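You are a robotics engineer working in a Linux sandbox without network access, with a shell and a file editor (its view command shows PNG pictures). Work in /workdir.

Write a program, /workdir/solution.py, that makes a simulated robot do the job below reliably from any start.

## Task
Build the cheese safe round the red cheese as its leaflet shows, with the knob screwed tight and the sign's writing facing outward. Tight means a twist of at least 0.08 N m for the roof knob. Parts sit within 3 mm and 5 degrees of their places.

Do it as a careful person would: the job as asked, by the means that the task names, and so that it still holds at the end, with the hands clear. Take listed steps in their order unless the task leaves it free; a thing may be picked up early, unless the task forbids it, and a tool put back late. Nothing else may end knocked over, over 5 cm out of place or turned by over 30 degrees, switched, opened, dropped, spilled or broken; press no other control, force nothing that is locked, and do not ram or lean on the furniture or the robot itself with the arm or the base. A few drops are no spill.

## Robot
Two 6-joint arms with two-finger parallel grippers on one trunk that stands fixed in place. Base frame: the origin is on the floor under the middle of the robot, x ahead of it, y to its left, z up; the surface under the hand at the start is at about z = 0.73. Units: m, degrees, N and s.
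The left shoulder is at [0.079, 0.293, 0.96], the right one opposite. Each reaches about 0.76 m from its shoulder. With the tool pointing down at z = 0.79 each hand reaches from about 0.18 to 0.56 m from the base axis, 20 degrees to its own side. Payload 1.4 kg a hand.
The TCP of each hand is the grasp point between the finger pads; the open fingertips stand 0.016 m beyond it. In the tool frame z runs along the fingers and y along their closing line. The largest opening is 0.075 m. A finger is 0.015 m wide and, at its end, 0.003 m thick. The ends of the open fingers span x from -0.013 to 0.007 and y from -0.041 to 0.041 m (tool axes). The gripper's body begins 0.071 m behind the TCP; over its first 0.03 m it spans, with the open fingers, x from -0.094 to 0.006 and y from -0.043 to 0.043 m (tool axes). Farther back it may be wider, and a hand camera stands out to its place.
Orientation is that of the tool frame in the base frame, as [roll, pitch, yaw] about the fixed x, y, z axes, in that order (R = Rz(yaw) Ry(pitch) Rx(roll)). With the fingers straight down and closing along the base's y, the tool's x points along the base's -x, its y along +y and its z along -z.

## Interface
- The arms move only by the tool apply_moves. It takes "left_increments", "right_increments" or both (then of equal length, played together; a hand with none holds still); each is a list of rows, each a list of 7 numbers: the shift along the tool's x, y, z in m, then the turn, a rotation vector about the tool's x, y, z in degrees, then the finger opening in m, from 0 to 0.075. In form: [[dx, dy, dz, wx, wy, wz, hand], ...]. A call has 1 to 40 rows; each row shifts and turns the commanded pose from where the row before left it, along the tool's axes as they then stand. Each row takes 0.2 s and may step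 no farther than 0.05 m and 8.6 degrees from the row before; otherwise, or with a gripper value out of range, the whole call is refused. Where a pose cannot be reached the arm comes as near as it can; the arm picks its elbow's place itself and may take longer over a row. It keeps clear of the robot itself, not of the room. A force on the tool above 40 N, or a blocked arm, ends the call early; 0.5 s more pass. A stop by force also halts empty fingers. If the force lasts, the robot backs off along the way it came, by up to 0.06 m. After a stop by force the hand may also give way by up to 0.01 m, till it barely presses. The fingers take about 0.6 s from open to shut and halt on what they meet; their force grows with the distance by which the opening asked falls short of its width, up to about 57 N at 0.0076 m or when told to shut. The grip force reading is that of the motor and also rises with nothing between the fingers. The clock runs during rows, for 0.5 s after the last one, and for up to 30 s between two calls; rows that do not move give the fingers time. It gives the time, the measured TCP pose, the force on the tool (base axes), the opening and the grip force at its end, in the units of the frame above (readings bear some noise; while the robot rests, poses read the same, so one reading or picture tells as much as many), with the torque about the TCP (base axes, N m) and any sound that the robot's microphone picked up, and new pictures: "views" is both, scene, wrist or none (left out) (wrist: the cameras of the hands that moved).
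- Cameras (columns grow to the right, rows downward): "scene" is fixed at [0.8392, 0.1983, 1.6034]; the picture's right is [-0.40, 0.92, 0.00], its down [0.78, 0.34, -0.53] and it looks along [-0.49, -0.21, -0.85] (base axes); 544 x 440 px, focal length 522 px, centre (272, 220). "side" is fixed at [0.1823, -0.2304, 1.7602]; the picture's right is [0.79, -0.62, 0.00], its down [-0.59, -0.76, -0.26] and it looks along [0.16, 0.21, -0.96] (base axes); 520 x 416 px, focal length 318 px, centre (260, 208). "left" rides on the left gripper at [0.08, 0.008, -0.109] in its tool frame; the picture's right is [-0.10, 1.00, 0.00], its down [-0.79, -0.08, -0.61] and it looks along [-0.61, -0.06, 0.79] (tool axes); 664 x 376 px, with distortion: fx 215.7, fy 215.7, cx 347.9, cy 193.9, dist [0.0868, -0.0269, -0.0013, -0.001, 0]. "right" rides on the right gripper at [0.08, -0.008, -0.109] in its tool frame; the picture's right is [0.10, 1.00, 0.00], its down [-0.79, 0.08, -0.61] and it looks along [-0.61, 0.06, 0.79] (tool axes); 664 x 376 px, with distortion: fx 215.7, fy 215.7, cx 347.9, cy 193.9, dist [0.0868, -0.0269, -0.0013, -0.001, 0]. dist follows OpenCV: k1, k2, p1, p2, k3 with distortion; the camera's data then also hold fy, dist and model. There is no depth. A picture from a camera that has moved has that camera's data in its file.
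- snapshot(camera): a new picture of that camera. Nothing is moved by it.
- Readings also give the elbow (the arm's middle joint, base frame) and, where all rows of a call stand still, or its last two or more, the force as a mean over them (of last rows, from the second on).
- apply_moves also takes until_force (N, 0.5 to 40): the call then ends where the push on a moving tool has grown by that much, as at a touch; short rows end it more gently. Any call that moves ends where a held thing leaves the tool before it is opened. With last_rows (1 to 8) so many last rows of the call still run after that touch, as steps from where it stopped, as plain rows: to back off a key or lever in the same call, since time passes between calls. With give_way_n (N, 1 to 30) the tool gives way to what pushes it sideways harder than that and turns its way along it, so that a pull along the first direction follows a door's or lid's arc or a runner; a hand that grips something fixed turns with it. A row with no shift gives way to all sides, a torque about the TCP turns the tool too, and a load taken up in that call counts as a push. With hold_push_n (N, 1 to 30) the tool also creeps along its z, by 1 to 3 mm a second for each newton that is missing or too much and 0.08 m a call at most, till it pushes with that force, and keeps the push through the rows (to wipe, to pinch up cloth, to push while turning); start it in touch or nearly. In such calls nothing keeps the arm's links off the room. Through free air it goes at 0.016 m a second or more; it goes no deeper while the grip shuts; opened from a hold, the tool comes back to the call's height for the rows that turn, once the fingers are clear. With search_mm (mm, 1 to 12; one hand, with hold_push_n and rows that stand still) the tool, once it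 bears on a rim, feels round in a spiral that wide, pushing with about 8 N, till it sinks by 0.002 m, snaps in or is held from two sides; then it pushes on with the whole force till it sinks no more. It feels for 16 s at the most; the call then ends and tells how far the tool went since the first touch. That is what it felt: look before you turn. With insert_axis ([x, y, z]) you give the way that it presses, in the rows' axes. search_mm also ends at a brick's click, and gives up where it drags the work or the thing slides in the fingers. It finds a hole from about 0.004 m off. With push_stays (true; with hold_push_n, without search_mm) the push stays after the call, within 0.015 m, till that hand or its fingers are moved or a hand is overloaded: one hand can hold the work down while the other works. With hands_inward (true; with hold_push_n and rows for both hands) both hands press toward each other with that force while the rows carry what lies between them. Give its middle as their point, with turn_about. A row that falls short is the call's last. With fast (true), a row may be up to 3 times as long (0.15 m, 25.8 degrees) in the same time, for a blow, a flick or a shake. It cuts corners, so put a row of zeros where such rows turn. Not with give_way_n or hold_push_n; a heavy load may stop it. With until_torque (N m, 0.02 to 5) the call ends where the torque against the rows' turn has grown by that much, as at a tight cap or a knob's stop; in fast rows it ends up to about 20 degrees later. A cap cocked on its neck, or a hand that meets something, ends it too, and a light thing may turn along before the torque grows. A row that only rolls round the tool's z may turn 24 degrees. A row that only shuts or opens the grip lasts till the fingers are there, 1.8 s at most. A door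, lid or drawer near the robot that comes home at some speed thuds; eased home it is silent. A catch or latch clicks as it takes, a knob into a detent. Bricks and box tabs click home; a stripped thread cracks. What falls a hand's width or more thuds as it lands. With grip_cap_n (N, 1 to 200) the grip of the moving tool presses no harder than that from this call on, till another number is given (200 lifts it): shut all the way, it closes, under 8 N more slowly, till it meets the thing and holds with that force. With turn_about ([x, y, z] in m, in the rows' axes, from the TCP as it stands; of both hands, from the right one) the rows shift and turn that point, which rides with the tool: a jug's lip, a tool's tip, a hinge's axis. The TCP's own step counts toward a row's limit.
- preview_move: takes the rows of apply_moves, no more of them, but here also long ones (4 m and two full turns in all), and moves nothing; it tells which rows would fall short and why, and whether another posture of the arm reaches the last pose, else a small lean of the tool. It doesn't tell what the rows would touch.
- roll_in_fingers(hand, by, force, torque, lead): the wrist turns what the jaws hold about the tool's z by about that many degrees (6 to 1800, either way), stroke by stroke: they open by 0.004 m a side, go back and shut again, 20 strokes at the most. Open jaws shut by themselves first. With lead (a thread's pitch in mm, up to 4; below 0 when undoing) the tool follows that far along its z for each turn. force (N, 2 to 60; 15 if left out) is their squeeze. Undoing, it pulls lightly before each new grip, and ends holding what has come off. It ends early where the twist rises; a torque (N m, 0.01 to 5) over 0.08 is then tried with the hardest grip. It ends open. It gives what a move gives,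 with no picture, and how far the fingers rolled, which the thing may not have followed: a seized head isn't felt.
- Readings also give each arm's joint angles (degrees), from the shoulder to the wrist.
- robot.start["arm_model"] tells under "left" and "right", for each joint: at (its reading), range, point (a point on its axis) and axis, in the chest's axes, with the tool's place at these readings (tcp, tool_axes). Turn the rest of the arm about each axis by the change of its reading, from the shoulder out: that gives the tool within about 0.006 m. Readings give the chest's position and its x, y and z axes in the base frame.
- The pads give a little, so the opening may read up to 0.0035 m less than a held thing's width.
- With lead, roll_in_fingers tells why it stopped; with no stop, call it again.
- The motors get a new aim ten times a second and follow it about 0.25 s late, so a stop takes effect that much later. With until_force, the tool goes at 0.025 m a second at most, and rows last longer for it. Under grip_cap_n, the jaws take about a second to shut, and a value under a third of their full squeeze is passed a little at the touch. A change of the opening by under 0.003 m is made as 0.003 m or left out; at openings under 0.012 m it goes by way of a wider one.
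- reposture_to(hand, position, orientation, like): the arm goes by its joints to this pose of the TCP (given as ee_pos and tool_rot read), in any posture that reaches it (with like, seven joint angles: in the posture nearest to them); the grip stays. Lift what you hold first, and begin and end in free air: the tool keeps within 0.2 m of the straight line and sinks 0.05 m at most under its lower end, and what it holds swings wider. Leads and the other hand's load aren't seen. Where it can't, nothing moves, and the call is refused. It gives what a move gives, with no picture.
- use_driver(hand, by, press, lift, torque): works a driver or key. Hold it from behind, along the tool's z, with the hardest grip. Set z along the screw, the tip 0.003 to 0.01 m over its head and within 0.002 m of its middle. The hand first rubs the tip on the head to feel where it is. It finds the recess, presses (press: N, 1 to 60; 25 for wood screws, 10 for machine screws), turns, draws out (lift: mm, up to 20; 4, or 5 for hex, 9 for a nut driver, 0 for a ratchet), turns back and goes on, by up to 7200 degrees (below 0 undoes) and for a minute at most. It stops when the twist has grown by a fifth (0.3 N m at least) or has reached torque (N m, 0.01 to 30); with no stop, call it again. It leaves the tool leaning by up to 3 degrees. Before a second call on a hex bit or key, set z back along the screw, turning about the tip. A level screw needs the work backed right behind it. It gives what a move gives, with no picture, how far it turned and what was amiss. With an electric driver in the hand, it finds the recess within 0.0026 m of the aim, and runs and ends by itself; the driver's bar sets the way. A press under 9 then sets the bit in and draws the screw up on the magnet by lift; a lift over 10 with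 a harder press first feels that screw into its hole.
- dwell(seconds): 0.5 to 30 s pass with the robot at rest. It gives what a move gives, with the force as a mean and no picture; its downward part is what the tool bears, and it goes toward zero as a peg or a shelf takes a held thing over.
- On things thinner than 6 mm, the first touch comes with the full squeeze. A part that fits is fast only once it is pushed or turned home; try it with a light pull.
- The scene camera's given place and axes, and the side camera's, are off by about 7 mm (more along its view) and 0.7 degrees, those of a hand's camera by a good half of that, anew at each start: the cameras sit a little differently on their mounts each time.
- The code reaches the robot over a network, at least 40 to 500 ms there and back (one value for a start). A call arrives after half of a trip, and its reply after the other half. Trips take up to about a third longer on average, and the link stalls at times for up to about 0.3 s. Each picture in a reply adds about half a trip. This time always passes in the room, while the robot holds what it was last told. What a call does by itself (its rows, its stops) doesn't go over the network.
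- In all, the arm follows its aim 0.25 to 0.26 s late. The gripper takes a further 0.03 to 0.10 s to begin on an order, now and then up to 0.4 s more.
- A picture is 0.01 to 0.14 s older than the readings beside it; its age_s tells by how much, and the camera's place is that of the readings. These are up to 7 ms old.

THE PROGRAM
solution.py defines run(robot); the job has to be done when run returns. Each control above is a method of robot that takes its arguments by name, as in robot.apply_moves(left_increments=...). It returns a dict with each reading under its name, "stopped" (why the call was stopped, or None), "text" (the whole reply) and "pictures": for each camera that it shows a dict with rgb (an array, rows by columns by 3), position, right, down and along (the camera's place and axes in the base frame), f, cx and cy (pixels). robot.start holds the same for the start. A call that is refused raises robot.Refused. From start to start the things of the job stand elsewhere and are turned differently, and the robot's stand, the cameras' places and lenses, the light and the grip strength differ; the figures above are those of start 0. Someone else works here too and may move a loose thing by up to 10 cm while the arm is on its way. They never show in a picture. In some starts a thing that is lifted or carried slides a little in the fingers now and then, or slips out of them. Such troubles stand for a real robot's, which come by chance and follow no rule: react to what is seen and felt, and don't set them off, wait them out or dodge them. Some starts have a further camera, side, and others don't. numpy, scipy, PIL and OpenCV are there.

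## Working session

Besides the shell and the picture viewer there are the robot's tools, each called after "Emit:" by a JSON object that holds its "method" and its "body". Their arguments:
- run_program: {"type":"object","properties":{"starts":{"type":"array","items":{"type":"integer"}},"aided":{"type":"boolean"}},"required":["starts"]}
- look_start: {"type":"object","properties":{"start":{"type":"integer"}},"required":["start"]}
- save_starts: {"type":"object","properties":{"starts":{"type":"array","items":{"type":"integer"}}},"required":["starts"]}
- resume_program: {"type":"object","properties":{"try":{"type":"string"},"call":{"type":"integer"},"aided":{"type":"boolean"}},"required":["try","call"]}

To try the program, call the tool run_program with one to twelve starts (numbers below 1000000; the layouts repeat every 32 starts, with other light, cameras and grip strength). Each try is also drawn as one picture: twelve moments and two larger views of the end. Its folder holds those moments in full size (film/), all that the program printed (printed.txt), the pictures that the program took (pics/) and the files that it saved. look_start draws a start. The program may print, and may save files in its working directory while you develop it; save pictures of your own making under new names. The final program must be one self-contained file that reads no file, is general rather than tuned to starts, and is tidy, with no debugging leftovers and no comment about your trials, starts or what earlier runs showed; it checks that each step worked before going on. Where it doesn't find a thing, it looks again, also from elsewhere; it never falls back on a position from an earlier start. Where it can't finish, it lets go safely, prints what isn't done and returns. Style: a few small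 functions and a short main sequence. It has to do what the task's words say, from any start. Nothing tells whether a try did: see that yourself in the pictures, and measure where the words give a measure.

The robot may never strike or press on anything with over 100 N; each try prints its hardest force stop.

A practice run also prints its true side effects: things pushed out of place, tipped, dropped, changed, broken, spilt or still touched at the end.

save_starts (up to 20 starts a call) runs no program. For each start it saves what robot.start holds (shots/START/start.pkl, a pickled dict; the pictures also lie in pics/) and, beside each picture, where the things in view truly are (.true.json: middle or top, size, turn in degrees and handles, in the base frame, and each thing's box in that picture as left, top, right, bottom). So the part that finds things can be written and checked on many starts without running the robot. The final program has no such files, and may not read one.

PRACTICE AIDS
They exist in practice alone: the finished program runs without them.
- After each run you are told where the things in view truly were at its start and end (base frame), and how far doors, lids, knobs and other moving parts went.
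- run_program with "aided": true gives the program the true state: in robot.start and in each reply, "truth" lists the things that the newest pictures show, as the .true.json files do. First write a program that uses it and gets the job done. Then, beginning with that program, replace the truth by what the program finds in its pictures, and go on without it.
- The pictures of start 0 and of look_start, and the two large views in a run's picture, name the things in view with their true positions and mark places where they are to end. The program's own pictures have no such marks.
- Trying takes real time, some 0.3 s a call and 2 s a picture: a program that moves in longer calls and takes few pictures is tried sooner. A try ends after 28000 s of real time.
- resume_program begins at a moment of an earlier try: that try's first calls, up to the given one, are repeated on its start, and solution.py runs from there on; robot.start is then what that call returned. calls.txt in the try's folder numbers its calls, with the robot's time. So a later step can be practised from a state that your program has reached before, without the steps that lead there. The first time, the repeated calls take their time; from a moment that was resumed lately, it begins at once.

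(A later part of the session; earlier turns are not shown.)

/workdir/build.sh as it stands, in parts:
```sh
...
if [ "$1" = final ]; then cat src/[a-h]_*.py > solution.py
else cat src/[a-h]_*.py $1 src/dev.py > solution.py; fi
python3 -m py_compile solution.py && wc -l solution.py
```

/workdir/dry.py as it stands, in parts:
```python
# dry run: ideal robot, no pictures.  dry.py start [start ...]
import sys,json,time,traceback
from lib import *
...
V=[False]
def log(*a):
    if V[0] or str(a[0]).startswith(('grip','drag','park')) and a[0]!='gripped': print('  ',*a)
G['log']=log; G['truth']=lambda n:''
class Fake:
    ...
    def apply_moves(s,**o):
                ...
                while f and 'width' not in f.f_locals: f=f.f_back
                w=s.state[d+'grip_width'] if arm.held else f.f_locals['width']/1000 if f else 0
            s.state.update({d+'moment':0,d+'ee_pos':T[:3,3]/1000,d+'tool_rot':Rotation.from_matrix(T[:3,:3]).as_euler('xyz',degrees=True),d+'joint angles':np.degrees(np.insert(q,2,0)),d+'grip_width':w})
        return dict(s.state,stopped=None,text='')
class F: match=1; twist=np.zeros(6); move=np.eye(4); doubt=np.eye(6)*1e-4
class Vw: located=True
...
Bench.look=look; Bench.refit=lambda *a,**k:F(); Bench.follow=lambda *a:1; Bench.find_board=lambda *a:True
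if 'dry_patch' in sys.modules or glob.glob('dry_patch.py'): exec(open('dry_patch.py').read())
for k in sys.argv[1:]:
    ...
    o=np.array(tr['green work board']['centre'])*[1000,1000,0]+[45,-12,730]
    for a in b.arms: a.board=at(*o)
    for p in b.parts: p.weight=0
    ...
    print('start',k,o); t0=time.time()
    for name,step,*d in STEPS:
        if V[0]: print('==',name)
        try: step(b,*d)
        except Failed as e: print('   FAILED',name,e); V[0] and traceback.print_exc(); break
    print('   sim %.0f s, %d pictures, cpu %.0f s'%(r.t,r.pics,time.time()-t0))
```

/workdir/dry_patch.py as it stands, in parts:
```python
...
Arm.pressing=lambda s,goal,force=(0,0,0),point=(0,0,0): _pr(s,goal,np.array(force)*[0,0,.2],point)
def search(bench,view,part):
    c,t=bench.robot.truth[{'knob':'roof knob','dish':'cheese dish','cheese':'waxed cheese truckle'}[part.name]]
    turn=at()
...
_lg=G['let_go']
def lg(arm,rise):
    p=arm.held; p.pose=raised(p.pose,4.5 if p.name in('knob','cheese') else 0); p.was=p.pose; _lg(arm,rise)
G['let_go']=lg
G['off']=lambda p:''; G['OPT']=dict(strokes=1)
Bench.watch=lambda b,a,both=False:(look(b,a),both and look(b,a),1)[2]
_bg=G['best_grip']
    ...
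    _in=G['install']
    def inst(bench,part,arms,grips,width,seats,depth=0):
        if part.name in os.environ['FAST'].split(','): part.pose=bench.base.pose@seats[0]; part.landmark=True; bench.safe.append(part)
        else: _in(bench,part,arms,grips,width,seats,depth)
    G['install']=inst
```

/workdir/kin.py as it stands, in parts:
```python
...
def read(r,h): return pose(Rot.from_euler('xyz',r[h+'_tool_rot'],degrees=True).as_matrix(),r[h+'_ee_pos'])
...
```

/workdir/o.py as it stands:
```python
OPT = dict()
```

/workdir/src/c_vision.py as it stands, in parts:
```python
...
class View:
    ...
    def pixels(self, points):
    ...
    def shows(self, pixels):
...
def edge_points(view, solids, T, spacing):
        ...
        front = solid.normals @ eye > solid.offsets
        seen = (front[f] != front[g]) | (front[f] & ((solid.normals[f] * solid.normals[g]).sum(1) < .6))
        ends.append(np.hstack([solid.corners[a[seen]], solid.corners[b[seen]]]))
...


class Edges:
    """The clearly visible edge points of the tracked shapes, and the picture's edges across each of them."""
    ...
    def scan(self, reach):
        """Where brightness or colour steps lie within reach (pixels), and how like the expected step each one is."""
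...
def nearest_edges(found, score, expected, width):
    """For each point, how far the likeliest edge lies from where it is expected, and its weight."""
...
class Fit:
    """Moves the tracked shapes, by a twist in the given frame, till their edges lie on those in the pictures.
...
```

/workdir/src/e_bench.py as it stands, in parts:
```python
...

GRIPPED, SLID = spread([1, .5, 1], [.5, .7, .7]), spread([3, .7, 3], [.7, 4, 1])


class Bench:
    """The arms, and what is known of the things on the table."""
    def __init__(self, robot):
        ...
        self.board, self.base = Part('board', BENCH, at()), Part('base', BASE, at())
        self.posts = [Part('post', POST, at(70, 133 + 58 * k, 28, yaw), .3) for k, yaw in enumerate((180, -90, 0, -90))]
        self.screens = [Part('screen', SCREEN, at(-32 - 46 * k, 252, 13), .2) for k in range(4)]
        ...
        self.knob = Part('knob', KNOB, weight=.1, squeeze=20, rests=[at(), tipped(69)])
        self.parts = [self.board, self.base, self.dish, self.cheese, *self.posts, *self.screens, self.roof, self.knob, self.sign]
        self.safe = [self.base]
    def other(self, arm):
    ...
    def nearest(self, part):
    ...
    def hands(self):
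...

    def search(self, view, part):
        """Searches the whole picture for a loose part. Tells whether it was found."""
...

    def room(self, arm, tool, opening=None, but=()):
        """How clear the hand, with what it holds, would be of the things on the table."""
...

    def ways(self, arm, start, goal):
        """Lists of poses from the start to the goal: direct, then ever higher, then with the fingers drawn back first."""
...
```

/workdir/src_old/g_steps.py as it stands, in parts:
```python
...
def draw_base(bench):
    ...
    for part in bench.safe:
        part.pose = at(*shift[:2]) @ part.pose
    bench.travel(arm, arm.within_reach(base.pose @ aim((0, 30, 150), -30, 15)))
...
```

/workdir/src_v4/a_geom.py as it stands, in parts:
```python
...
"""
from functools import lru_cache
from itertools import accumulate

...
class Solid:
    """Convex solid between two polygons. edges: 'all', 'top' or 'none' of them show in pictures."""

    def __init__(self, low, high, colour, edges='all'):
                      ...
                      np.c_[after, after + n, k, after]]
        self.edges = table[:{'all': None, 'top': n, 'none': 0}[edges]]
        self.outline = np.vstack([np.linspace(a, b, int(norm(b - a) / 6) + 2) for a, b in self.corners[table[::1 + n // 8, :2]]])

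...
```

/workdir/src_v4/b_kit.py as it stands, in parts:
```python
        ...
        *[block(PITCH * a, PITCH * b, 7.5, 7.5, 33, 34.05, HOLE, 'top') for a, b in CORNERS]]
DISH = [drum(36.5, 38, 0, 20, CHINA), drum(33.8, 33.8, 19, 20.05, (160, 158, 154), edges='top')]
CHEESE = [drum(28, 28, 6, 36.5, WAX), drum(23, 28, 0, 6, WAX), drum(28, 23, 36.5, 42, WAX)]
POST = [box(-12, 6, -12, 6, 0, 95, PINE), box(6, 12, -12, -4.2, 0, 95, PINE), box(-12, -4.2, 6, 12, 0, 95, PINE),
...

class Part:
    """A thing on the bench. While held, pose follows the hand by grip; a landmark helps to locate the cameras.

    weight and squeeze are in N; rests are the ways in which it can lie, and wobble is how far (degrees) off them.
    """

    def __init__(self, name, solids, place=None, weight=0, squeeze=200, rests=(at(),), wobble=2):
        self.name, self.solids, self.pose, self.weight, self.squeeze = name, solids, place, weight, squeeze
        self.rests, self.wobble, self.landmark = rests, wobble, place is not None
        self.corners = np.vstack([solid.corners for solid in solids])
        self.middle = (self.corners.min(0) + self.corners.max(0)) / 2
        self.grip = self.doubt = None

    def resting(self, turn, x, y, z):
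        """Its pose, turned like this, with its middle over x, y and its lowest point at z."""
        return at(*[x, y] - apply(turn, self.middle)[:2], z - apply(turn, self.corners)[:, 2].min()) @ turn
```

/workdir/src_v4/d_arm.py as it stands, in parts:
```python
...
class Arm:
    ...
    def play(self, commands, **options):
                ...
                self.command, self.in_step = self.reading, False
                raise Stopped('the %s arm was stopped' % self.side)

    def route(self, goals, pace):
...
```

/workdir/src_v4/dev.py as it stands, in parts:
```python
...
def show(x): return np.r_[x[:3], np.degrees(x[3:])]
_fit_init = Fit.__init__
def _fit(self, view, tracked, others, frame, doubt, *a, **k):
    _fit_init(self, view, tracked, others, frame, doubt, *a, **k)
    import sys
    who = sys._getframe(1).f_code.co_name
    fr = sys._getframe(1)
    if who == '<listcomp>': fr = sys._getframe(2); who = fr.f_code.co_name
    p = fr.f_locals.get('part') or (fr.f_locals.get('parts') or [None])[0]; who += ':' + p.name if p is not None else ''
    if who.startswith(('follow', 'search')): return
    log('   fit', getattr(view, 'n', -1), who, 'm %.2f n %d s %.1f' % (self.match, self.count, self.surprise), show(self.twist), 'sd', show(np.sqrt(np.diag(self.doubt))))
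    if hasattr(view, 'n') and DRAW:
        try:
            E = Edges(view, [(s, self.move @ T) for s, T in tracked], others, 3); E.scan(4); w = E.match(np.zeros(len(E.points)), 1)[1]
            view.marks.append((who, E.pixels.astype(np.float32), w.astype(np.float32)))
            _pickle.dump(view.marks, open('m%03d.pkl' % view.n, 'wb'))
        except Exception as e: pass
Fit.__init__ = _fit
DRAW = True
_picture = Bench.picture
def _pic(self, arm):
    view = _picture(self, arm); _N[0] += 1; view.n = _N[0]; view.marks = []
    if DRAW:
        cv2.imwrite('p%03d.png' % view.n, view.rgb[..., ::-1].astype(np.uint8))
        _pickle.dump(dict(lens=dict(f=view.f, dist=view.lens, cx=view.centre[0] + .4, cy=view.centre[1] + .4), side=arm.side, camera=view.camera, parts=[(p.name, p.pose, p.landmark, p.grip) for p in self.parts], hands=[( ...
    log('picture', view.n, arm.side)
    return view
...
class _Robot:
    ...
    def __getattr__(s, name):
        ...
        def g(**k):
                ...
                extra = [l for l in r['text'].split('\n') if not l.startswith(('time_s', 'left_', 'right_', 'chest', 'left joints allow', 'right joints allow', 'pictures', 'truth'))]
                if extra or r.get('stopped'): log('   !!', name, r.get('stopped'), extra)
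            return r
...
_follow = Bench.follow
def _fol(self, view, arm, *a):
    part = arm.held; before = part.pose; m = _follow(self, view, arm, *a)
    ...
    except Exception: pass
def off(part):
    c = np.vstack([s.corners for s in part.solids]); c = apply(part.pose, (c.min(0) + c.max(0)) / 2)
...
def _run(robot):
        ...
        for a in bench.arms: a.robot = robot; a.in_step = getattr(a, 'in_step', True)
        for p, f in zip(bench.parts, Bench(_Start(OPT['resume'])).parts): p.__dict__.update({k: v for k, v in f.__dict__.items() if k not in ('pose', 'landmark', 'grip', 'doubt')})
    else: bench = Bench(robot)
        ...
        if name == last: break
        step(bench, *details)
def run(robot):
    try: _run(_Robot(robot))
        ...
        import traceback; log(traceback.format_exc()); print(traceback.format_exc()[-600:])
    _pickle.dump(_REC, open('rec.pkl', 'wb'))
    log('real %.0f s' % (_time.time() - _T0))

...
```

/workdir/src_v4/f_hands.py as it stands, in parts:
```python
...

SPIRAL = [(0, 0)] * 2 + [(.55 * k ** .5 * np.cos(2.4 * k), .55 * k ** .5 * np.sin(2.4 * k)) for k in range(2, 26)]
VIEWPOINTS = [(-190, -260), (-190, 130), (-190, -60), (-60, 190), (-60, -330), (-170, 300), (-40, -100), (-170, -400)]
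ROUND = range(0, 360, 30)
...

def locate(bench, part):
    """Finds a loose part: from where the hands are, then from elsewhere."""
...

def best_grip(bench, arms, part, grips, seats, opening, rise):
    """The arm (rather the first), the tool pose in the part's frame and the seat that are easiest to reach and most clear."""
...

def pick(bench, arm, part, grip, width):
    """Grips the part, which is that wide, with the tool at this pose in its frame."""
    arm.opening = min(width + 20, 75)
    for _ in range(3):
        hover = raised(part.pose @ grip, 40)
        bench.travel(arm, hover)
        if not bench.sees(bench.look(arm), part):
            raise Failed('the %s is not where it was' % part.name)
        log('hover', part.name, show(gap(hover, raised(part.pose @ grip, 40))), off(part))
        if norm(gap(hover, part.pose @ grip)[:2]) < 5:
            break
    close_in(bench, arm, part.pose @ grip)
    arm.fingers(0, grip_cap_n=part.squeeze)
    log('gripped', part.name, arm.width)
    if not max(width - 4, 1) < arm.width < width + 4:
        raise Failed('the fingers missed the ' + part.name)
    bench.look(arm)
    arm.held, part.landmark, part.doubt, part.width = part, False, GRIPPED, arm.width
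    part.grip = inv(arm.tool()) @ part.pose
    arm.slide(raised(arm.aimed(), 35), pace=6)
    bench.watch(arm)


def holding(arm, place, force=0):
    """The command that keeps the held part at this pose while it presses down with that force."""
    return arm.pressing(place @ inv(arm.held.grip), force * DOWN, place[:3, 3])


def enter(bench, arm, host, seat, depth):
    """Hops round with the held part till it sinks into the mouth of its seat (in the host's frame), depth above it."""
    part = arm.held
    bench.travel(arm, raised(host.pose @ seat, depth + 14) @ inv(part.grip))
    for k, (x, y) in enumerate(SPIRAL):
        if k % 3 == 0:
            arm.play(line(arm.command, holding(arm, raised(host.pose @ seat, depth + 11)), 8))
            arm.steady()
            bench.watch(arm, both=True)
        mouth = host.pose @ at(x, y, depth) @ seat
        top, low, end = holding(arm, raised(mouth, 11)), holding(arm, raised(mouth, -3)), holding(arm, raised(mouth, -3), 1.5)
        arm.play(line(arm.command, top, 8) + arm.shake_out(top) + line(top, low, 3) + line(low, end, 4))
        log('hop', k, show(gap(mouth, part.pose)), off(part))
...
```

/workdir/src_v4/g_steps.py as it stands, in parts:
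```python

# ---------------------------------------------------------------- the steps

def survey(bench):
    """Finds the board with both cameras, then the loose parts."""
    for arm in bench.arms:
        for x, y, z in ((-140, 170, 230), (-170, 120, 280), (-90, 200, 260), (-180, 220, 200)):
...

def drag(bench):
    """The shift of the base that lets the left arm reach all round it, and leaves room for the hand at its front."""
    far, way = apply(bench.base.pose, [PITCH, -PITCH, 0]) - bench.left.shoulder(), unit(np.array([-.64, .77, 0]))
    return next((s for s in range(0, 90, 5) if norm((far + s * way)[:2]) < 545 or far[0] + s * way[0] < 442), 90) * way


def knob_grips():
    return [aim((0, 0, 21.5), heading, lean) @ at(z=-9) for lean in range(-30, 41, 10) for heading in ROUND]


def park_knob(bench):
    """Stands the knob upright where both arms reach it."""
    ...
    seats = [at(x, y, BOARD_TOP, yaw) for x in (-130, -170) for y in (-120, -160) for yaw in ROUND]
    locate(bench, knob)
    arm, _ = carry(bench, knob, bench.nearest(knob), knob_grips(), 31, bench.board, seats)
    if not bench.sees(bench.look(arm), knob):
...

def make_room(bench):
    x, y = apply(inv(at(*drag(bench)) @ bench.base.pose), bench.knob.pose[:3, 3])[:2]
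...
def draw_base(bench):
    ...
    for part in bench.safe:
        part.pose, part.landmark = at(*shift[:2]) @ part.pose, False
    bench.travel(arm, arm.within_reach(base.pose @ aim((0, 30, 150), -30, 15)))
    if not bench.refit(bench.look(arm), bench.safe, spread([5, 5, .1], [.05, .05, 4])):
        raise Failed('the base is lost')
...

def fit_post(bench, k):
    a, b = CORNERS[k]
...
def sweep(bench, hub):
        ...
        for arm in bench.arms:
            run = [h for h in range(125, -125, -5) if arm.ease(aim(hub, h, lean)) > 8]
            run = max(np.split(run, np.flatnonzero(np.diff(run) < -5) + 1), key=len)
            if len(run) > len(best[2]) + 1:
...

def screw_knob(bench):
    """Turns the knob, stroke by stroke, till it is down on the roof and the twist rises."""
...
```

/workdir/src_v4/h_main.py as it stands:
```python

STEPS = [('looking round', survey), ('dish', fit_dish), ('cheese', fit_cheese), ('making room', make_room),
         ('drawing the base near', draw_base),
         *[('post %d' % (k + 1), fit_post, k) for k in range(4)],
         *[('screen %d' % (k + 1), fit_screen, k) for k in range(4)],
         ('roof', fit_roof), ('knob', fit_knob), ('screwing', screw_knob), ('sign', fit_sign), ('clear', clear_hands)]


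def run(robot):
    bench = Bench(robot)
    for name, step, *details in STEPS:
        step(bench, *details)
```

```bash
cd /workdir && python3 - <<'E'
def sub(p,a,b,cnt=1):
    s=open(p).read(); assert s.count(a)>=1,(p,a); open(p,'w').write(s.replace(a,b) if cnt==0 else s.replace(a,b,cnt))
def between(p,a,b,new):
    s=open(p).read(); i=s.index(a); j=s.index(b,i) if b else len(s); open(p,'w').write(s[:i]+new+s[j:])
g='src/a_geom.py'
sub(g,"""edges: 'all', 'top' or 'none' of them show in pictures.""","""edges: 'all', the 'outline', the 'top' ones or 'none' show in pictures.""")
sub(g,"""        self.edges = table[:{'all': None, 'top': n, 'none': 0}[edges]]
""","""        self.edges, self.creased = table[:{'top': n, 'none': 0}.get(edges)], edges != 'outline'
""")
sub('src/c_vision.py',"""(front[f] & ((solid.normals[f]""","""(front[f] & solid.creased & ((solid.normals[f]""")
k='src/b_kit.py'
sub(k,"(160, 158, 154), edges='top')","(125, 123, 120), edges='top')")
sub(k,"CHEESE = [drum(28, 28, 6, 36.5, WAX), drum(23, 28, 0, 6, WAX), drum(28, 23, 36.5, 42, WAX)]","CHEESE = [drum(28, 28, 6, 36.5, WAX, edges='outline'), drum(23, 28, 0, 6, WAX, edges='none'),\n          drum(28, 23, 36.5, 42, WAX, edges='top')]")
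between(k,"class Part:",None,'''class Part:
    """A thing on the bench. While held, pose follows the hand by grip; a landmark helps to locate the cameras.

    weight and squeeze are in N. rests are the ways in which it can lie, and wobble is how far (degrees) off them.
    source is the pose from which it was last taken, sunk how deep it stood in a holder there, and
    slack how far it may sit off its seat.
    """

    def __init__(self, name, solids, place=None, weight=0, squeeze=200, rests=(at(),), wobble=2, sunk=0, slack=3.5):
        self.name, self.solids, self.pose, self.weight, self.squeeze = name, solids, place, weight, squeeze
        self.rests, self.wobble, self.sunk, self.slack = rests, wobble, sunk, slack
        self.landmark, self.source, self.grip, self.width = place is not None, place, None, None
        self.corners = np.vstack([solid.corners for solid in solids])
        self.middle = (self.corners.min(0) + self.corners.max(0)) / 2

    def resting(self, turn, x, y, z):
        """Its pose, turned like this, with its middle over x, y and its lowest point at z."""
        return at(*[x, y] - apply(turn, self.middle)[:2], z - apply(turn, self.corners)[:, 2].min()) @ turn
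''')
e='src/e_bench.py'
between(e,"GRIPPED, SLID","class Bench","")
between(e,"        self.posts = [","        self.parts =",'''        self.posts = [Part('post', POST, at(70, 133 + 58 * k, 28, yaw), .3, sunk=15) for k, yaw in enumerate((180, -90, 0, -90))]
        self.screens = [Part('screen', SCREEN, at(-32 - 46 * k, 252, 13), .2, sunk=17) for k in range(4)]
        self.roof = Part('roof', ROOF, at(30, -218, 21.4), 1.8)
        self.sign = Part('sign', SIGN, at(-175, 117, 12), .3, sunk=10)
        self.dish = Part('dish', DISH, weight=.6, wobble=3, slack=2.4)
        self.cheese = Part('cheese', CHEESE, weight=1, squeeze=4.5, wobble=8, slack=2)
        self.knob = Part('knob', KNOB, weight=.1, squeeze=20, rests=[at(), tipped(69)])
''')
between(e,"    def search(self","    def room(self",'''    def guesses(self, view, part):
        """Poses in which the part may lie where the picture shows its colour, each with a bonus."""
        turns = [at(yaw=yaw) @ rest for rest in part.rests for yaw in range(0, 360 if tilt(rest) else 1, 30)]
        for spot, strength in self.patches(view, part):
            for z in self.supports(part, *spot[:2]):
                for turn in turns:
                    yield part.resting(turn, *spot[:2], z), strength - .04 * (tilt(turn) > 0)

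    def search(self, view, part, hints):
        """Searches the picture for a part, at these poses and wherever its colour shows. Tells whether it was found."""
        best, most, others = None, .8, self.all_but(part)
        doubt = spread([7, 7, .4 * part.wobble], [part.wobble, part.wobble, 12])
        for guess, bonus in [(T, .3) for T in hints] + list(self.guesses(view, part)):
            fit = Fit([view], [(part.solids, guess)], others, at(*apply(guess, part.middle)), doubt, 2)
            merit = fit.match * fit.count / (fit.count + 12) + bonus
            if merit > most:
                best, most = fit.move @ guess, merit
        part.pose = best
        log('search', part.name, 'merit %.2f' % most, best is not None and (best[:3, 3], tilt(best), off(part)))
        return best is not None

    def refit(self, view, parts, doubt, least=.3, shifts=((0, 0),)):
        """Fits parts that move as one to a picture, from each of these shifts on. Gives the best fit, or None."""
        frame = at(*apply(parts[0].pose, parts[0].middle))
        fits = [(Fit([view], [(p.solids, T @ p.pose) for p in parts], self.all_but(*parts), T @ frame, doubt, 2.5), T)
                for T in (at(*shift) for shift in shifts)]
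        fit, T = max(fits, key=lambda pair: pair[0].match * pair[0].count)
        if fit.match < least:
            return None
        for part in parts:
            part.pose = fit.move @ T @ part.pose
        return fit

    def sees(self, view, part):
        """Tells whether the part is still about where it was, and notes where exactly."""
        doubt = spread([1, 1, .3], .5) if part.landmark else spread([4, 4, 3], [part.wobble, part.wobble, 5])
        return self.refit(view, [part], doubt, .45) is not None

    def follow(self, views, arm):
        """Fits what the arm holds to pictures, also where it has slid down or turned in the fingers."""
        part, tool = arm.held, arm.tool()
        upright, sinking, turning = at(*tool[:3, 3]), spread([.8, .8, 2.5], .6), spread([3, .7, 3], [.7, 5, 1])
        guesses = [(drop, upright, sinking) for drop in (0, 5, 11, 18)] + [(drop, tool, turning) for drop in (0, 8)]
        best, found = None, None
        for drop, frame, doubt in guesses:
            guess = raised(part.pose, -drop)
            fit = Fit(views, [(part.solids, guess)], self.all_but(part), frame, doubt, 2.5)
            if best is None or (fit.match > max(best.match + .02, .55) and fit.match * fit.count > 1.05 * best.match * best.count):
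                best, found = fit, fit.move @ guess
        if best.match > .4 and best.count > 30:
            part.pose, part.grip = found, inv(tool) @ found
        return best.match

    def watch(self, arm):
        """Brings the poses of the safe and of what the arm holds up to date, by the cameras of both hands."""
        own = self.look(arm)
        self.refit(own, self.safe, spread([.7, .7, .1], [.05, .05, .3]))
        side = self.look(self.other(arm))
        fit = Fit([side], self.shapes(lambda p: p in self.safe), self.all_but(*self.safe), self.base.pose, spread(1, .3), 2.5)
        side.camera = inv(fit.move) @ side.camera
        self.follow([own, side] if fit.match > .3 else [own], arm)

''')
between(e,"    def ways(self",None,'''    def rooms(self, arm, q):
        """The tool's place over the table, and its room from the things, from the other hand and from the arm's limits."""
        tool, opening = arm.true_chain(q)[0], round(arm.width if arm.held else arm.opening)
        apart = clearance([(hand_shape(opening), tool)], [self.other(arm).shape()], 65) - 45
        return tool[:2, 3], np.array([self.room(arm, tool, opening), apart, 25 if arm.margin(q) > -1 else -25])

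    def ways(self, arm, start, goal):
        """Lists of poses from the start to the goal: direct, then ever higher, then with the fingers drawn back first."""
        yield [goal]
        for back in (0, 14):
            for height in range(100, 310, 30):
                up, down = ([T] * (back > 0) + [arm.within_reach(raised(T, z - T[2, 3])) for z in np.arange(height, T[2, 3] + 10, -30)[::-1]]
                            for T in (start @ at(z=-back), goal @ at(z=-back)))
                if up or down:
                    yield [T for T in up + up[-1:] + down[-1:] + down[::-1] if T is not None and arm.ease(T) > 0] + [goal]

    def spare(self, arm, commands, ends, floor):
        """The least room along the commands beyond what is needed, which grows with the distance from the ends."""
        q, least = arm.q, 0
        for A, B in zip([arm.command] + commands, commands):
            for command in line(A, B, 12):
                q = arm.settle(arm.chain, command, q)
                place, room = self.rooms(arm, q)
                needed = np.min([there - 2.5 + .3 * norm(place - end) for end, there in ends], 0).clip(max=18)
                least = min(least, (room - needed).min(), 0 if (room > needed.clip(max=4)).all() else floor)
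                if least <= floor:
                    return least
        return least

    def travel(self, arm, goal):
        """Goes to the goal by the first way that is well clear of the things, the other hand and the trunk."""
        end = None if goal is None else arm.joints_for(goal, 0)
        if end is None:
            raise Failed('the %s arm cannot reach' % arm.side)
        ends = [self.rooms(arm, q) for q in (arm.settle(arm.chain, arm.command, arm.q), end + arm.bend(end))]
        best, most = None, -14
        for way in self.ways(arm, arm.aimed(), goal):
            commands = arm.route(way, 32)
            spare = self.spare(arm, commands, ends, most)
            if spare > most:
                best, most = commands, spare
            if most >= 0:
                break
        log('travel', arm.side, 'spare %.1f' % most, best and len(best))
        if best is None:
            raise Failed('no clear way for the %s arm' % arm.side)
        arm.play(best)
''')
sub('src/d_arm.py',"""                raise Stopped('the %s arm was stopped' % self.side)
""","""                raise Stopped(self.reply['stopped'] or 'the %s arm fell short' % self.side)
            if self.held and self.opening == 0 and self.width < self.held.width / 2:
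                raise Failed('the %s slipped from the fingers' % self.held.name)
""")

f='src/f_hands.py'
between(f,"SPIRAL =","VIEWPOINTS","SPIRAL = [(0, 0)] * 2 + [(.45 * k ** .5 * np.cos(2.4 * k), .45 * k ** .5 * np.sin(2.4 * k)) for k in range(1, 44)]\n")
between(f,"def locate","def best_grip",'''def views(bench):
    """Pictures from where the hands are, then from elsewhere."""
    yield from map(bench.look, bench.arms)
    for x, y in VIEWPOINTS:
        arm = bench.left if y > 0 else bench.right
        goal = arm.within_reach(aim((x, y, 210), 0, 5))
        if goal is not None:
            if norm(gap(bench.other(arm).tool(), goal)[:2]) < 220:
                stand_by(bench, bench.other(arm), goal)
            arm.opening = 75
            bench.travel(arm, goal)
            yield bench.look(arm)


def locate(bench, part):
    """Finds a part, be it where it was last seen, where it was taken from or anywhere else."""
    hints = [T for T in (part.pose, part.source) if T is not None]
    part.pose, part.landmark = None, False
    if not any(bench.search(view, part, hints) for view in views(bench)):
        raise Failed('the %s is not found' % part.name)


def find_safe(bench):
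    """Finds the safe again, wherever it may have been pushed."""
    shifts = [(x, y) for x in (0, -20, 20, -45, 45) for y in (0, -20, 20, -45, 45)]
    for part in bench.safe:
        part.landmark = False
    for view in views(bench):
        fit = bench.refit(view, bench.safe, spread([6, 6, .1], [.05, .05, 4]), .5, shifts)
        if fit and fit.count > 200:
            break
    else:
        raise Failed('the base is not found')
    for part in bench.safe:
        part.landmark = True
    log('base', show(gap(at(), bench.base.pose)), truth('base'))


''')
between(f,"def pick(",None,'''def pick(bench, arm, part, grip, width):
    """Grips the part, which is that wide, with the tool at this pose in its frame, and lifts it."""
    arm.opening = min(width + 20, 75)
    for _ in range(3):
        hover = raised(part.pose @ grip, 40)
        bench.travel(arm, hover)
        if not bench.sees(bench.look(arm), part):
            part.landmark = False
            raise Failed('the %s is not where it was' % part.name)
        log('hover', part.name, show(gap(hover, raised(part.pose @ grip, 40))), off(part))
        if norm(gap(hover, part.pose @ grip)[:2]) < 5:
            break
    close_in(bench, arm, part.pose @ grip)
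    arm.fingers(0, grip_cap_n=part.squeeze)
    log('gripped', part.name, arm.width)
    if not max(width - 4, 1) < arm.width < width + 4:
        part.landmark = False
        raise Failed('the fingers missed the ' + part.name)
    bench.look(arm)
    arm.held, part.landmark, part.source, part.width = part, False, part.pose, arm.width
    part.grip = inv(arm.tool()) @ part.pose
    arm.slide(raised(arm.aimed(), 35), pace=6)
    bench.follow([bench.look(arm)], arm)


def holding(arm, place, force=0):
    """The command that keeps the held part at this pose while it presses down with that force."""
    return arm.pressing(place @ inv(arm.held.grip), force * DOWN, place[:3, 3])


def hop(arm, mouth, stir):
    """Lifts the held part clear and sets it down at this pose, stirring by that much. Gives how far it sank in."""
    low, force = raised(mouth, -3), 3 if stir else 1.5
    top, touch, end = holding(arm, raised(mouth, 11)), holding(arm, low), holding(arm, low, force)
    circle = [holding(arm, at(stir * np.cos(a), stir * np.sin(a)) @ low, force) for a in np.arange(0, 7, 1.2) if stir]
    arm.play(line(arm.command, top, 8) + arm.shake_out(top) + line(top, touch, 3) + line(touch, end, 4) + circle + [end])
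    log('hop', show(gap(mouth, arm.held.pose)))
    return mouth[2, 3] - arm.held.pose[2, 3]


def press_home(arm, home):
    """Slides the held part down to this pose, presses and eases off. Gives how far above it the part stays."""
    way = [holding(arm, T, 3) for T in line(arm.held.pose, home, 5)]
    arm.play(line(arm.command, way[0], 5) + way[1:] + line(way[-1], holding(arm, home, 5), 6))
    short = arm.held.pose[2, 3] - home[2, 3]
    log('pressed', show(gap(home, arm.held.pose)), off(arm.held))
    arm.play(line(arm.command, holding(arm, raised(home, short), 1), 10))
    return short


def insert(bench, arm, host, seat, depth):
    """Hops round with the held part till it goes down into its seat, which is given in the host's frame and that deep."""
    part = arm.held
    bench.travel(arm, raised(host.pose @ seat, depth + 15) @ inv(part.grip))
    for k, (x, y) in enumerate(SPIRAL):
        if k in (0, 2) or k % 6 == 5:
            arm.play(line(arm.command, holding(arm, raised(host.pose @ seat, depth + 11)), 8))
            arm.steady()
            bench.watch(arm)
        sunk = hop(arm, host.pose @ at(x, y, depth) @ seat, 3 if depth else 0)
        if not depth or (sunk > 3 and press_home(arm, host.pose @ seat) < max(depth / 2, 4)):
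            return
        if sunk > 3:
            arm.slide(raised(host.pose @ seat, depth + 11) @ inv(part.grip))
    raise Failed('the %s does not go in' % part.name)


def let_go(arm):
    """Opens the fingers and lifts the hand off."""
    arm.held = None
    arm.fingers(min(arm.width + 21, 75))
    rises = [raised(arm.tool(), rise) for rise in (45, 35, 25, 15)]
    for goal in [T for T in rises if arm.ease(T) > 1][:1]:
        arm.slide(goal)


def check_seated(bench, arm, part, host, seat):
    """Makes sure by a picture that the part is at its seat; one on the base then counts as a piece of the safe."""
    view = bench.look(arm)
    bench.refit(view, bench.safe, spread([2, 2, .1], [.05, .05, 1]))
    part.pose = home = host.pose @ seat
    fit = bench.refit(view, [part], spread([1.5, 1.5, 3], 1.5), .4)
    log('settled', part.name, fit and fit.match, show(gap(home, part.pose)), off(part))
    if not fit or norm(fit.twist[:2]) > part.slack or abs(fit.twist[2]) > 2.8 or norm(fit.twist[3:]) > np.radians(4.5):
        raise Failed('the %s is not seated' % part.name)
    part.landmark = True
    if host is bench.base:
        bench.safe.append(part)


def install(bench, part, arms, grips, width, seats, depth=0, host=None):
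    """Takes the part to the easiest of the seats, which are that deep and given in the frame of the base or another host."""
    host = host or bench.base
    if not part.landmark:
        locate(bench, part)
    plan = best_grip(bench, arms, part, grips, [host.pose @ seat for seat in seats], min(width + 20, 75), depth + 16)
    if plan is None:
        raise Awkward('no way to hold the ' + part.name)
    arm, grip, home = plan
    seat = inv(host.pose) @ home
    stand_by(bench, bench.other(arm), part.pose @ grip, home @ grip)
    pick(bench, arm, part, grip, width)
    insert(bench, arm, host, seat, depth)
    let_go(arm)
    check_seated(bench, arm, part, host, seat)


def free_hands(bench):
    """After a mishap: puts back what a hand still holds, and lifts the hands off."""
    for arm in bench.arms:
        if arm.held:
            with suppress(Failed):
                arm.fingers(0)
                arm.slide(arm.within_reach(raised(arm.tool(), 20)))
                arm.steady()
                insert(bench, arm, bench.board, arm.held.source, arm.held.sunk)
        with suppress(Failed):
            let_go(arm)
            arm.steady()
''')
sub(g,"from functools import lru_cache\n","from contextlib import suppress\nfrom functools import lru_cache\n")

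s='src/g_steps.py'
between(s,"def drag(","def knob_grips",'''def drag(bench):
    """The shift of the base that lets the left arm reach all round it, and leaves room for the hand at its front."""
    arm, way = bench.left, unit(np.array([-.64, .77, 0]))
    probe = arm.within_reach(aim((-60, 100, 100), -20, 30))
    origin = arm.chain(arm.joints_for(probe))[0][:3, 3] - probe[:3, 3] - arm.pivots[0]
    far, most = origin + apply(bench.base.pose, [PITCH, -PITCH, 0]), 90 if origin[0] > 450 else 45
    most -= bench.base.pose[:3, 3] @ way
    return next((s for s in np.arange(0, most, 5) if norm((far + s * way)[:2]) < 564 or far[0] + s * way[0] < 450), max(most, 0)) * way


''')
between(s,"    locate(bench, knob)\n    arm, _","def make_room","    install(bench, knob, bench.nearest(knob), knob_grips(), 31, seats, host=bench.board)\n    knob.landmark = False\n\n\n")
between(s,"    if not bench.refit(bench.look(arm), bench.safe, spread([5","def fit_post","    find_safe(bench)\n\n\n")
sub(s,"part.pose, part.landmark = at(*shift[:2]) @ part.pose, False","part.pose = at(*shift[:2]) @ part.pose")
between(s,"def screw_knob",None,'''def stroke(bench, arm, hub, run, lean, look):
    """Grips the knob and turns it through this run of headings. Tells whether a rising twist ended the turn."""
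    start = aim(hub, run[0], lean)
    arm.play([arm.pressing(aim(hub, h, lean)) for h in run[::-1] if h > heading_of(arm.tool())] + [arm.pressing(start)])
    arm.steady()
    if look:
        bench.look(arm)
    if norm(gap(arm.tool(), start)[:3]) > 2:
        arm.correct(start)
    arm.fingers(0, grip_cap_n=25)
    if abs(arm.width - 31) > 3:
        raise Failed('the fingers missed the knob')
    try:
        arm.play([arm.pressing(aim(hub, h, lean), 2 * DOWN, hub) for h in run], until_torque=TWIST)
        log('stroke', show(gap(aim(hub, run[-1], lean), arm.tool())), arm.reply[arm.side + '_moment'], arm.width)
        arm.play(line(arm.command, arm.pressing(aim(hub, run[-1], lean)), 8))
    except Stopped as stop:
        log('stroke stop', run[0] - heading_of(arm.tool()), arm.reply[arm.side + '_moment'], arm.width, off(bench.knob))
        if arm.width < 28:
            raise
    stiff = not arm.in_step
    arm.fingers(52)
    return stiff


def knob_height(bench, arm):
    """How far the knob's foot is above the roof's underside, by the cameras of both hands."""
    arm.steady()
    for view in (bench.look(arm), bench.look(bench.other(arm))):
        bench.refit(view, bench.safe, spread([1, 1, .1], [.05, .05, 1]))
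        bench.refit(view, [bench.knob], spread([.1, .1, 1.5], .1))
    log('stroke knob', (inv(bench.roof.pose) @ bench.knob.pose)[:3, 3], off(bench.knob), show(gap(at(), bench.base.pose)))
    return (inv(bench.roof.pose) @ bench.knob.pose)[2, 3]


def screw_knob(bench):
    """Turns the knob, stroke by stroke, till it is down on the roof and the twist has risen twice running."""
    height, stops = knob_height(bench, bench.left), 0
    hub = apply(bench.roof.pose, [0, 0, 23 + height])
    arm, lean, run = sweep(bench, hub)
    log('grip sweep', arm.side, lean, run[0], run[-1])
    bench.knob.landmark, arm.opening = False, 52
    stand_by(bench, bench.other(arm))
    over = aim(hub, run[len(run) // 2], lean)
    bench.travel(arm, arm.within_reach(raised(over, 35)))
    close_in(bench, arm, over)
    for k in range(OPT.get('strokes', 30)):
        stops = stops + 1 if stroke(bench, arm, apply(bench.roof.pose, [0, 0, 23 + height]), run, lean, k % 4 == 0) else 0
        if stops or k % 4 == 3:
            height = knob_height(bench, arm)
        if stops > 1 and height < 14:
            return let_go(arm)
    raise Failed('the knob does not come tight')


def fit_sign(bench):
    """Holds the sign by its edges, so that its writing keeps facing the robot; if need be it first moves to a free rack."""
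    sign, seats = bench.sign, [at(-89, 0, 22)]
    edges = [aim((0, 0, 37), 0, lean) @ at(z=-8) for lean in range(45, 66, 5)]
    try:
        install(bench, sign, bench.arms, edges, 51, seats, 12)
    except Awkward:
        faces = [aim((0, 0, 38), heading, lean) for lean in range(5, 71, 5) for heading in (-90, 90)]
        install(bench, sign, bench.arms, faces, 4, [at(-32, 252, 13)], 17, bench.board)
        sign.sunk = 17
        install(bench, sign, bench.arms, edges, 51, seats, 12)


def clear_hands(bench):
    for arm in bench.arms:
        with suppress(Failed):
            arm.opening = 75
            bench.travel(arm, arm.within_reach(aim((-140, 30 + 230 * arm.sign, 240), -15 * arm.sign, 15)))
''')
sub(s,"range(125, -125, -5) if arm.ease(aim(hub, h, lean)) > 8]","range(126, -127, -7) if arm.ease(aim(hub, h, lean)) > 8]")
sub(s,"np.diff(run) < -5)","np.diff(run) < -7)")
sub(s,"# ---------------------------------------------------------------- the steps\n","# ---------------------------------------------------------------- the steps\n\nTWIST = .15\n\n")
open('src/h_main.py','w').write('''

STEPS = [('looking round', survey), ('dish', fit_dish), ('cheese', fit_cheese), ('making room', make_room),
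         ('drawing the base near', draw_base),
         *[('post %d' % (k + 1), fit_post, k) for k in range(4)],
         *[('screen %d' % (k + 1), fit_screen, k) for k in range(4)],
         ('roof', fit_roof), ('knob', fit_knob), ('screwing', screw_knob), ('sign', fit_sign)]


def attempt(bench, step, *details):
    """Does a step; after a mishap it frees the hands, looks for the safe and tries again. Tells whether it worked."""
    for tries in range(5):
        try:
            if tries and step is not survey:
                find_safe(bench)
            step(bench, *details)
            return True
        except (Failed, bench.robot.Refused) as trouble:
            print('Trouble: %s.' % trouble)
            log('trouble', trouble)
            free_hands(bench)
    return False


def run(robot):
    bench = Bench(robot)
    for k, (name, step, *details) in enumerate(STEPS):
        if not attempt(bench, step, *details):
            print('Not done: %s.' % ', '.join(name for name, *_ in STEPS[k:]))
            break
    clear_hands(bench)
''')
d='src/dev.py'
between(d,"_fit_init = Fit.__init__","DRAW = True",'''_fit_init = Fit.__init__
def _weights(view, shapes, others):
    E = Edges(view, shapes, others, 3)
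    return E.pixels.astype(np.float32), nearest_edges(*E.scan(4), np.zeros(len(E.points)), 1)[1].astype(np.float32)
def _fit(self, views, tracked, others, frame, doubt, *a, **k):
    _fit_init(self, views, tracked, others, frame, doubt, *a, **k)
    import sys
    view = views[0]
    who = sys._getframe(1).f_code.co_name
    fr = sys._getframe(1)
    if who == '<listcomp>': fr = sys._getframe(2); who = fr.f_code.co_name
    p = fr.f_locals.get('part') or (fr.f_locals.get('parts') or [None])[0]; who += ':' + p.name if p is not None else ''
    if who.startswith('follow'): _FOL.append('%.2f/%d' % (self.match, self.count))
    if who.startswith(('follow', 'search')) or len(fr.f_locals.get('shifts', ())) > 1: return
    log('   fit', getattr(view, 'n', -1), who, 'm %.2f n %d s %.1f' % (self.match, self.count, self.surprise), show(self.twist))
    if hasattr(view, 'n') and DRAW:
        try:
            view.marks.append((who, *_weights(view, [(s, self.move @ T) for s, T in tracked], others)))
            _pickle.dump(view.marks, open('m%03d.pkl' % view.n, 'wb'))
        except Exception as e: pass
Fit.__init__ = _fit
_FOL = []
''')
between(d,"def _fol(","def off(",'''def _fol(self, views, arm):
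    part = arm.held; before = part.pose; _FOL.clear(); m = _follow(self, views, arm)
    log('   follow', views[0].n, part.name, 'm %.2f' % m, show(gap(before, part.pose)), off(part), *_FOL)
    for view in views: mark(self, view, part)
    return m
Bench.follow = _fol
def mark(self, view, part):
    if not DRAW: return
    try:
        view.marks.append((part.name, *_weights(view, [(part.solids, part.pose)], self.all_but(part)))); _pickle.dump(view.marks, open('m%03d.pkl' % view.n, 'wb'))
    except Exception: pass
''')
sub(d,"        step(bench, *details)\n","        if not attempt(bench, step, *details): log('Failed', name); break\n    if not last: log('===== clear'); clear_hands(bench)\n")
sub(d,"if k not in ('pose', 'landmark', 'grip', 'doubt')})","if k not in ('pose', 'landmark', 'grip', 'width', 'source') or k not in p.__dict__})")
sub(d,"log('   !!', name, r.get('stopped'), extra)","log('   !!', name, r.get('stopped'), [e for e in extra if e != r.get('stopped')])")
sub(d,"    log('picture', view.n, arm.side)","    log('picture', view.n, arm.side); _TR.append((view.n, [(t['name'], np.array(t['centre']) * 1000 - TRUTH.get('o', 0), t['yaw'], t['tilt']) for t in TRUTH.get('now', [])]))")
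sub(d,"DRAW = True\n","DRAW = True; _TR = []\n")
sub(d,"    _pickle.dump(_REC, open('rec.pkl', 'wb'))\n","    _pickle.dump(_REC, open('rec.pkl', 'wb')); _pickle.dump(_TR, open('truth.pkl', 'wb'))\n")
sub(d,"log('real %.0f s' % (_time.time() - _T0))","log('===== end real %.0f s cpu %.0f' % (_time.time() - _T0, _time.process_time()))")

# dry run
sub('dry.py',"class F: match=1;","class F: match=1; count=999;")
sub('dry.py',"for a in b.arms: a.board=at(*o)","for a in b.arms: a.board=at(*o+eval(os.environ.get('OFF','[0,0,0]')))")
sub('dry.py',"import sys,json","import os,sys,json")
sub('dry.py',"('grip','drag','park')) and a[0]!='gripped'","('grip','drag','park')) and a[0]!='gripped' or a[0]=='travel' and a[2]!='spare 0.0'")
sub('dry.py',"for name,step,*d in STEPS:","for name,step,*d in STEPS+[('clear',clear_hands)]:")
sub('dry.py',"except Failed as e: print('   FAILED',name,e); V[0] and traceback.print_exc(); break","except Failed as e:\n            if 'come tight' in str(e): let_go(b.left); continue\n            print('   FAILED',name,e); V[0] and traceback.print_exc(); break")
sub('dry.py',"if f else 0\n","if f else .031 if o.get('grip_cap_n')==25 else 0\n")
p='dry_patch.py'
sub(p,"def search(bench,view,part):\n","def search(bench,view,part,hints):\n    if hints and getattr(part,'was',None) is not None: part.pose=hints[0]; return True\n")
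sub(p,"def lg(arm,rise):\n    p=arm.held; p.pose=raised(p.pose,4.5 if p.name in('knob','cheese') else 0); p.was=p.pose; _lg(arm,rise)","def lg(arm):\n    p=arm.held\n    if p: p.pose=raised(p.pose,4.5 if p.name in('knob','cheese') else 0); p.was=p.pose\n    _lg(arm)")
sub(p,"lambda b,a,both=False:(look(b,a),both and look(b,a),1)[2]","lambda b,a:(look(b,a),look(b,a))")
sub(p,"seats,depth=0):","seats,depth=0,host=None):")
sub(p,"grips,width,seats,depth)\n    G","grips,width,seats,depth,host)\n    G")
E
./build.sh o.py; (time ./dr.sh 2 23) 2>&1 | tail -8 &
(OFF="[-6,-16,12]" ./dr.sh 24 16) > /tmp/d2.txt; wait; cat /tmp/d2.txt
```

```text
1423 solution.py

start 2 [535. -22. 730.] dr25 cr24 drag [-57.53 69.21 0. ] bl36 pl32 pl33 pl33 pl35 sl32 sl34 sl35 sl35 rr34 kl27 left 25 49 -112 sl30 sim 519 s, 103 pictures, cpu 55 s 
start 23 [485. -72. 730.] dr27 cr28 travel right spare -2.8 17 drag [-28.76 34.61 0. ] bl36 pl32 pl33 pl33 pl35 sl32 sl32 sl35 travel left spare -4.4 22 sl34 rr35 kr35 right 15 119 -49 grip sign sl25 travel right spare -1.1 18 sl29 sim 556 s, 110 pictures, cpu 72 s 

real	2m8.152s
user	2m6.597s
sys	0m0.104s

start 24 [ 435. -122. 730.] dr27 cr29 drag [-0. 0. 0.] pl31 pl33 pl33 pl36 travel left spare -10.9 17 sl30 sr35 sl33 sl33 rr36 kr35 right 15 126 -84 grip sign sl25 travel right spare -14.0 None FAILED sign no clear way for the right arm sim 456 s, 94 pictures, cpu 53 s 
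start 16 [ 535. -122. 730.] dr27 cr28 travel right spare -3.5 19 drag [-57.53 69.21 0. ] bl31 pl31 pl33 pl33 pl34 sl30 sl31 sl34 travel left spare -8.2 20 sl34 rr35 kr27 right 15 112 -49 sl30 travel right spare -2.2 18 sim 518 s, 103 pictures, cpu 58 s 
```

```bash
cd /workdir && cat >> dry_patch.py <<'E'
if os.environ.get('WHY'):
    _tr=Bench.travel
    def tr(b,arm,goal):
        end=arm.joints_for(goal,0); ends=[b.rooms(arm,q) for q in (arm.settle(arm.chain,arm.command,arm.q),end+arm.bend(end))]
        ways=list(b.ways(arm,arm.aimed(),goal)); sp=[]
        for w in ways:
            sp.append(b.spare(arm,arm.route(w,32),ends,-14))
            if sp[-1]>=0: break
        if max(sp)<-4:
            print('WHY',arm.side,arm.aimed()[:3,3].round(),round(heading_of(arm.aimed())),round(180-tilt(arm.aimed())),goal[:3,3].round(),round(heading_of(goal)),round(180-tilt(goal)),[e[1].round() for e in ends],np.round(sp))
            for w in (ways[int(np.argmax(sp))] if max(sp)>-14 else ways[5],):
                q=arm.q; o=[]
                for c in arm.route(w,32):
                    q=arm.settle(arm.chain,c,q); o.append('%s%s'%(arm.true_chain(q)[0][:3,3].round(),b.rooms(arm,q)[1].round()))
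                print('WHY',*o)
        _tr(b,arm,goal)
    Bench.travel=tr
E
export OMP_NUM_THREADS=1; (WHY=1 OFF="[-6,-16,12]" python3 dry.py 16 | grep WHY > /tmp/d1.txt) & WHY=1 OFF="[-6,-16,12]" python3 dry.py 24 | grep WHY | sed 's/\.//g; s/  */ /g'; wait; sed 's/\.//g; s/  */ /g' /tmp/d1.txt
```

```text
WHY left [-62 -61 146] -90 35 [ 70 307 142] -90 10 [array([ 9, 4, 25]), array([ 9, 20, 25])] [-14 -14 -14 -14 -14 -14 -11 -11 -11 -14 -14 -14 -14]
WHY [-62 -53 157][10 9 25] [-62 -53 157][10 9 25] [-41 -28 156][13 20 25] [-21 -2 154][25 20 25] [ -3 25 153][25 20 25] [ 13 52 152][12 20 25] [ 27 80 152][ 8 20 25] [ 39 109 152][23 20 25] [ 49 138 152][25 20 25] [ 57 167 152][25 20 25] [ 64 196 152][25 20 25] [ 68 225 153][25 20 25] [ 70 253 154][25 20 25] [ 71 282 155][15 20 25] [ 70 309 156][15 20 25] [ 70 309 156][15 20 25] [ 70 307 142][ 9 20 25]
WHY right [ 0 0 170] -84 15 [ -40 -225 160] 30 35 [array([ -7, -10, -25]), array([25, 20, 25])] [-14 -14 -14 -14 -14 -14 -14 -14 -14 -14 -14 -14]
WHY [ 5 0 170][ -6 -11 -25] [ 9 0 171][ -4 -6 -25] [ 14 -0 171][ -3 -1 -25] [ 18 -1 172][ -3 19 -25] [ 22 -3 173][ -0 20 -25] [ 26 -5 173][ 4 20 -25] [ 30 -7 174][ 7 20 -25] [ 33 -10 175][ 10 20 -25] [ 37 -13 176][ 12 20 -25] [ 40 -16 178][ 14 20 -25] [ 42 -19 179][ 18 20 -25] [ 44 -23 180][ 20 20 -25] [ 46 -27 182][ 21 20 -25] [ 47 -31 183][ 22 20 -25] [ 48 -36 184][ 22 20 -25] [ 48 -40 186][ 23 20 -25] [ 48 -44 187][ 24 20 -25] [ 48 -48 188][ 24 20 -25] [ 47 -53 190][ 25 20 -25] [ 45 -57 191][ 25 20 -25] [ 43 -61 192][ 25 20 -25] [ 41 -64 193][ 25 20 -25] [ 38 -68 195][25 20 25] [ 35 -71 196][25 20 25] [ 32 -74 196][25 20 25] [ 28 -76 197][25 20 25] [ 24 -78 198][25 20 25] [ 20 -80 199][25 20 25] [ 15 -81 199][25 20 25] [ 11 -82 199][25 20 25] [ 7 -83 200][25 20 25] [ 2 -83 200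][25 20 25] [ -3 -82 200][25 20 25] [ -7 -81 199][25 20 25] [-11 -80 199][25 20 25] [-15 -78 199][25 20 25] [-19 -76 198][25 20 25] [-23 -73 198][25 20 25] [-26 -70 197][25 20 25] [-30 -67 197][25 20 25] [-32 -64 196][25 20 25] [-35 -60 195][25 20 25] [-36 -56 194][25 20 25] [-38 -52 193][25 20 25] [-39 -47 192][25 20 25] [-40 -43 191][24 20 25] [-40 -39 190][23 20 25] [-39 -34 189][23 20 25] [-39 -30 188][21 20 25] [-37 -25 188][20 20 25] [-36 -21 187][18 20 25] [-33 -17 186][14 20 25] [-31 -14 185][11 20 25] [-28 -10 185][ 8 20 25] [-25 -7 184][ 6 20 25] [-21 -4 184][ 2 -3 25] [-17 -2 184][ -2 -14 25] [-13 0 183][ -4 -19 25] [ -9 2 183][ -4 -18 25] [ -5 3 183][ -4 -18 25] [ -0 4 183][ -4 -18 25] [ -0 4 183][ -4 -18 25] [ -2 -4 184][ -4 -12 25] [ -4 -11 184][-3 -0 25] [ -6 -19 184][-0 9 25] [ -8 -27 185][ 6 20 25] [-10 -35 185][11 20 25] [-12 -44 186][17 20 25] [-15 -52 186][23 20 25] [-17 -61 186][25 20 25] [-19 -70 186][25 20 25] [-22 -79 186][25 20 25] [-24 -89 185][25 20 25] [-26 -98 185][25 20 25] [ -28 -108 184][25 20 25] [ -31 -117 183][25 20 25] [ -33 -127 182][25 20 25] [ -35 -137 181][25 20 25] [ -37 -146 180][25 20 25] [ -38 -156 179][25 20 25] [ -40 -166 178][25 20 25] [ -41 -175 176][25 20 25] [ -43 -184 175][25 20 25] [ -44 -194 174][25 20 25] [ -45 -203 173][25 20 25] [ -46 -212 172][25 20 25] [ -46 -220 172][25 20 25] [ -47 -229 171][25 20 25] [ -47 -229 171][25 20 25] [ -40 -225 160][25 20 25]
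WHY left [-57 6 158] 0 55 [-124 252 141] -90 30 [array([14, 2, 25]), array([15, 20, 25])] [-10 -8 -14 -14 -14 -14 -14 -14 -14 -14 -14 -14 -14]
WHY [-55 23 155][10 7 25] [-54 41 153][15 20 25] [-54 58 151][25 20 25] [-54 76 150][25 20 25] [-56 93 149][25 20 25] [-58 109 148][25 20 25] [-60 125 148][25 20 25] [-64 141 148][21 20 25] [-68 156 148][20 20 25] [-72 170 148][21 20 25] [-77 184 149][23 20 25] [-83 197 150][25 20 25] [-89 208 151][25 20 25] [-95 219 152][23 20 25] [-102 229 153][25 20 25] [-109 237 155][25 20 25] [-116 245 157][25 20 25] [-124 252 160][25 20 25] [-124 252 160][25 20 25] [-124 252 141][15 20 25]
```

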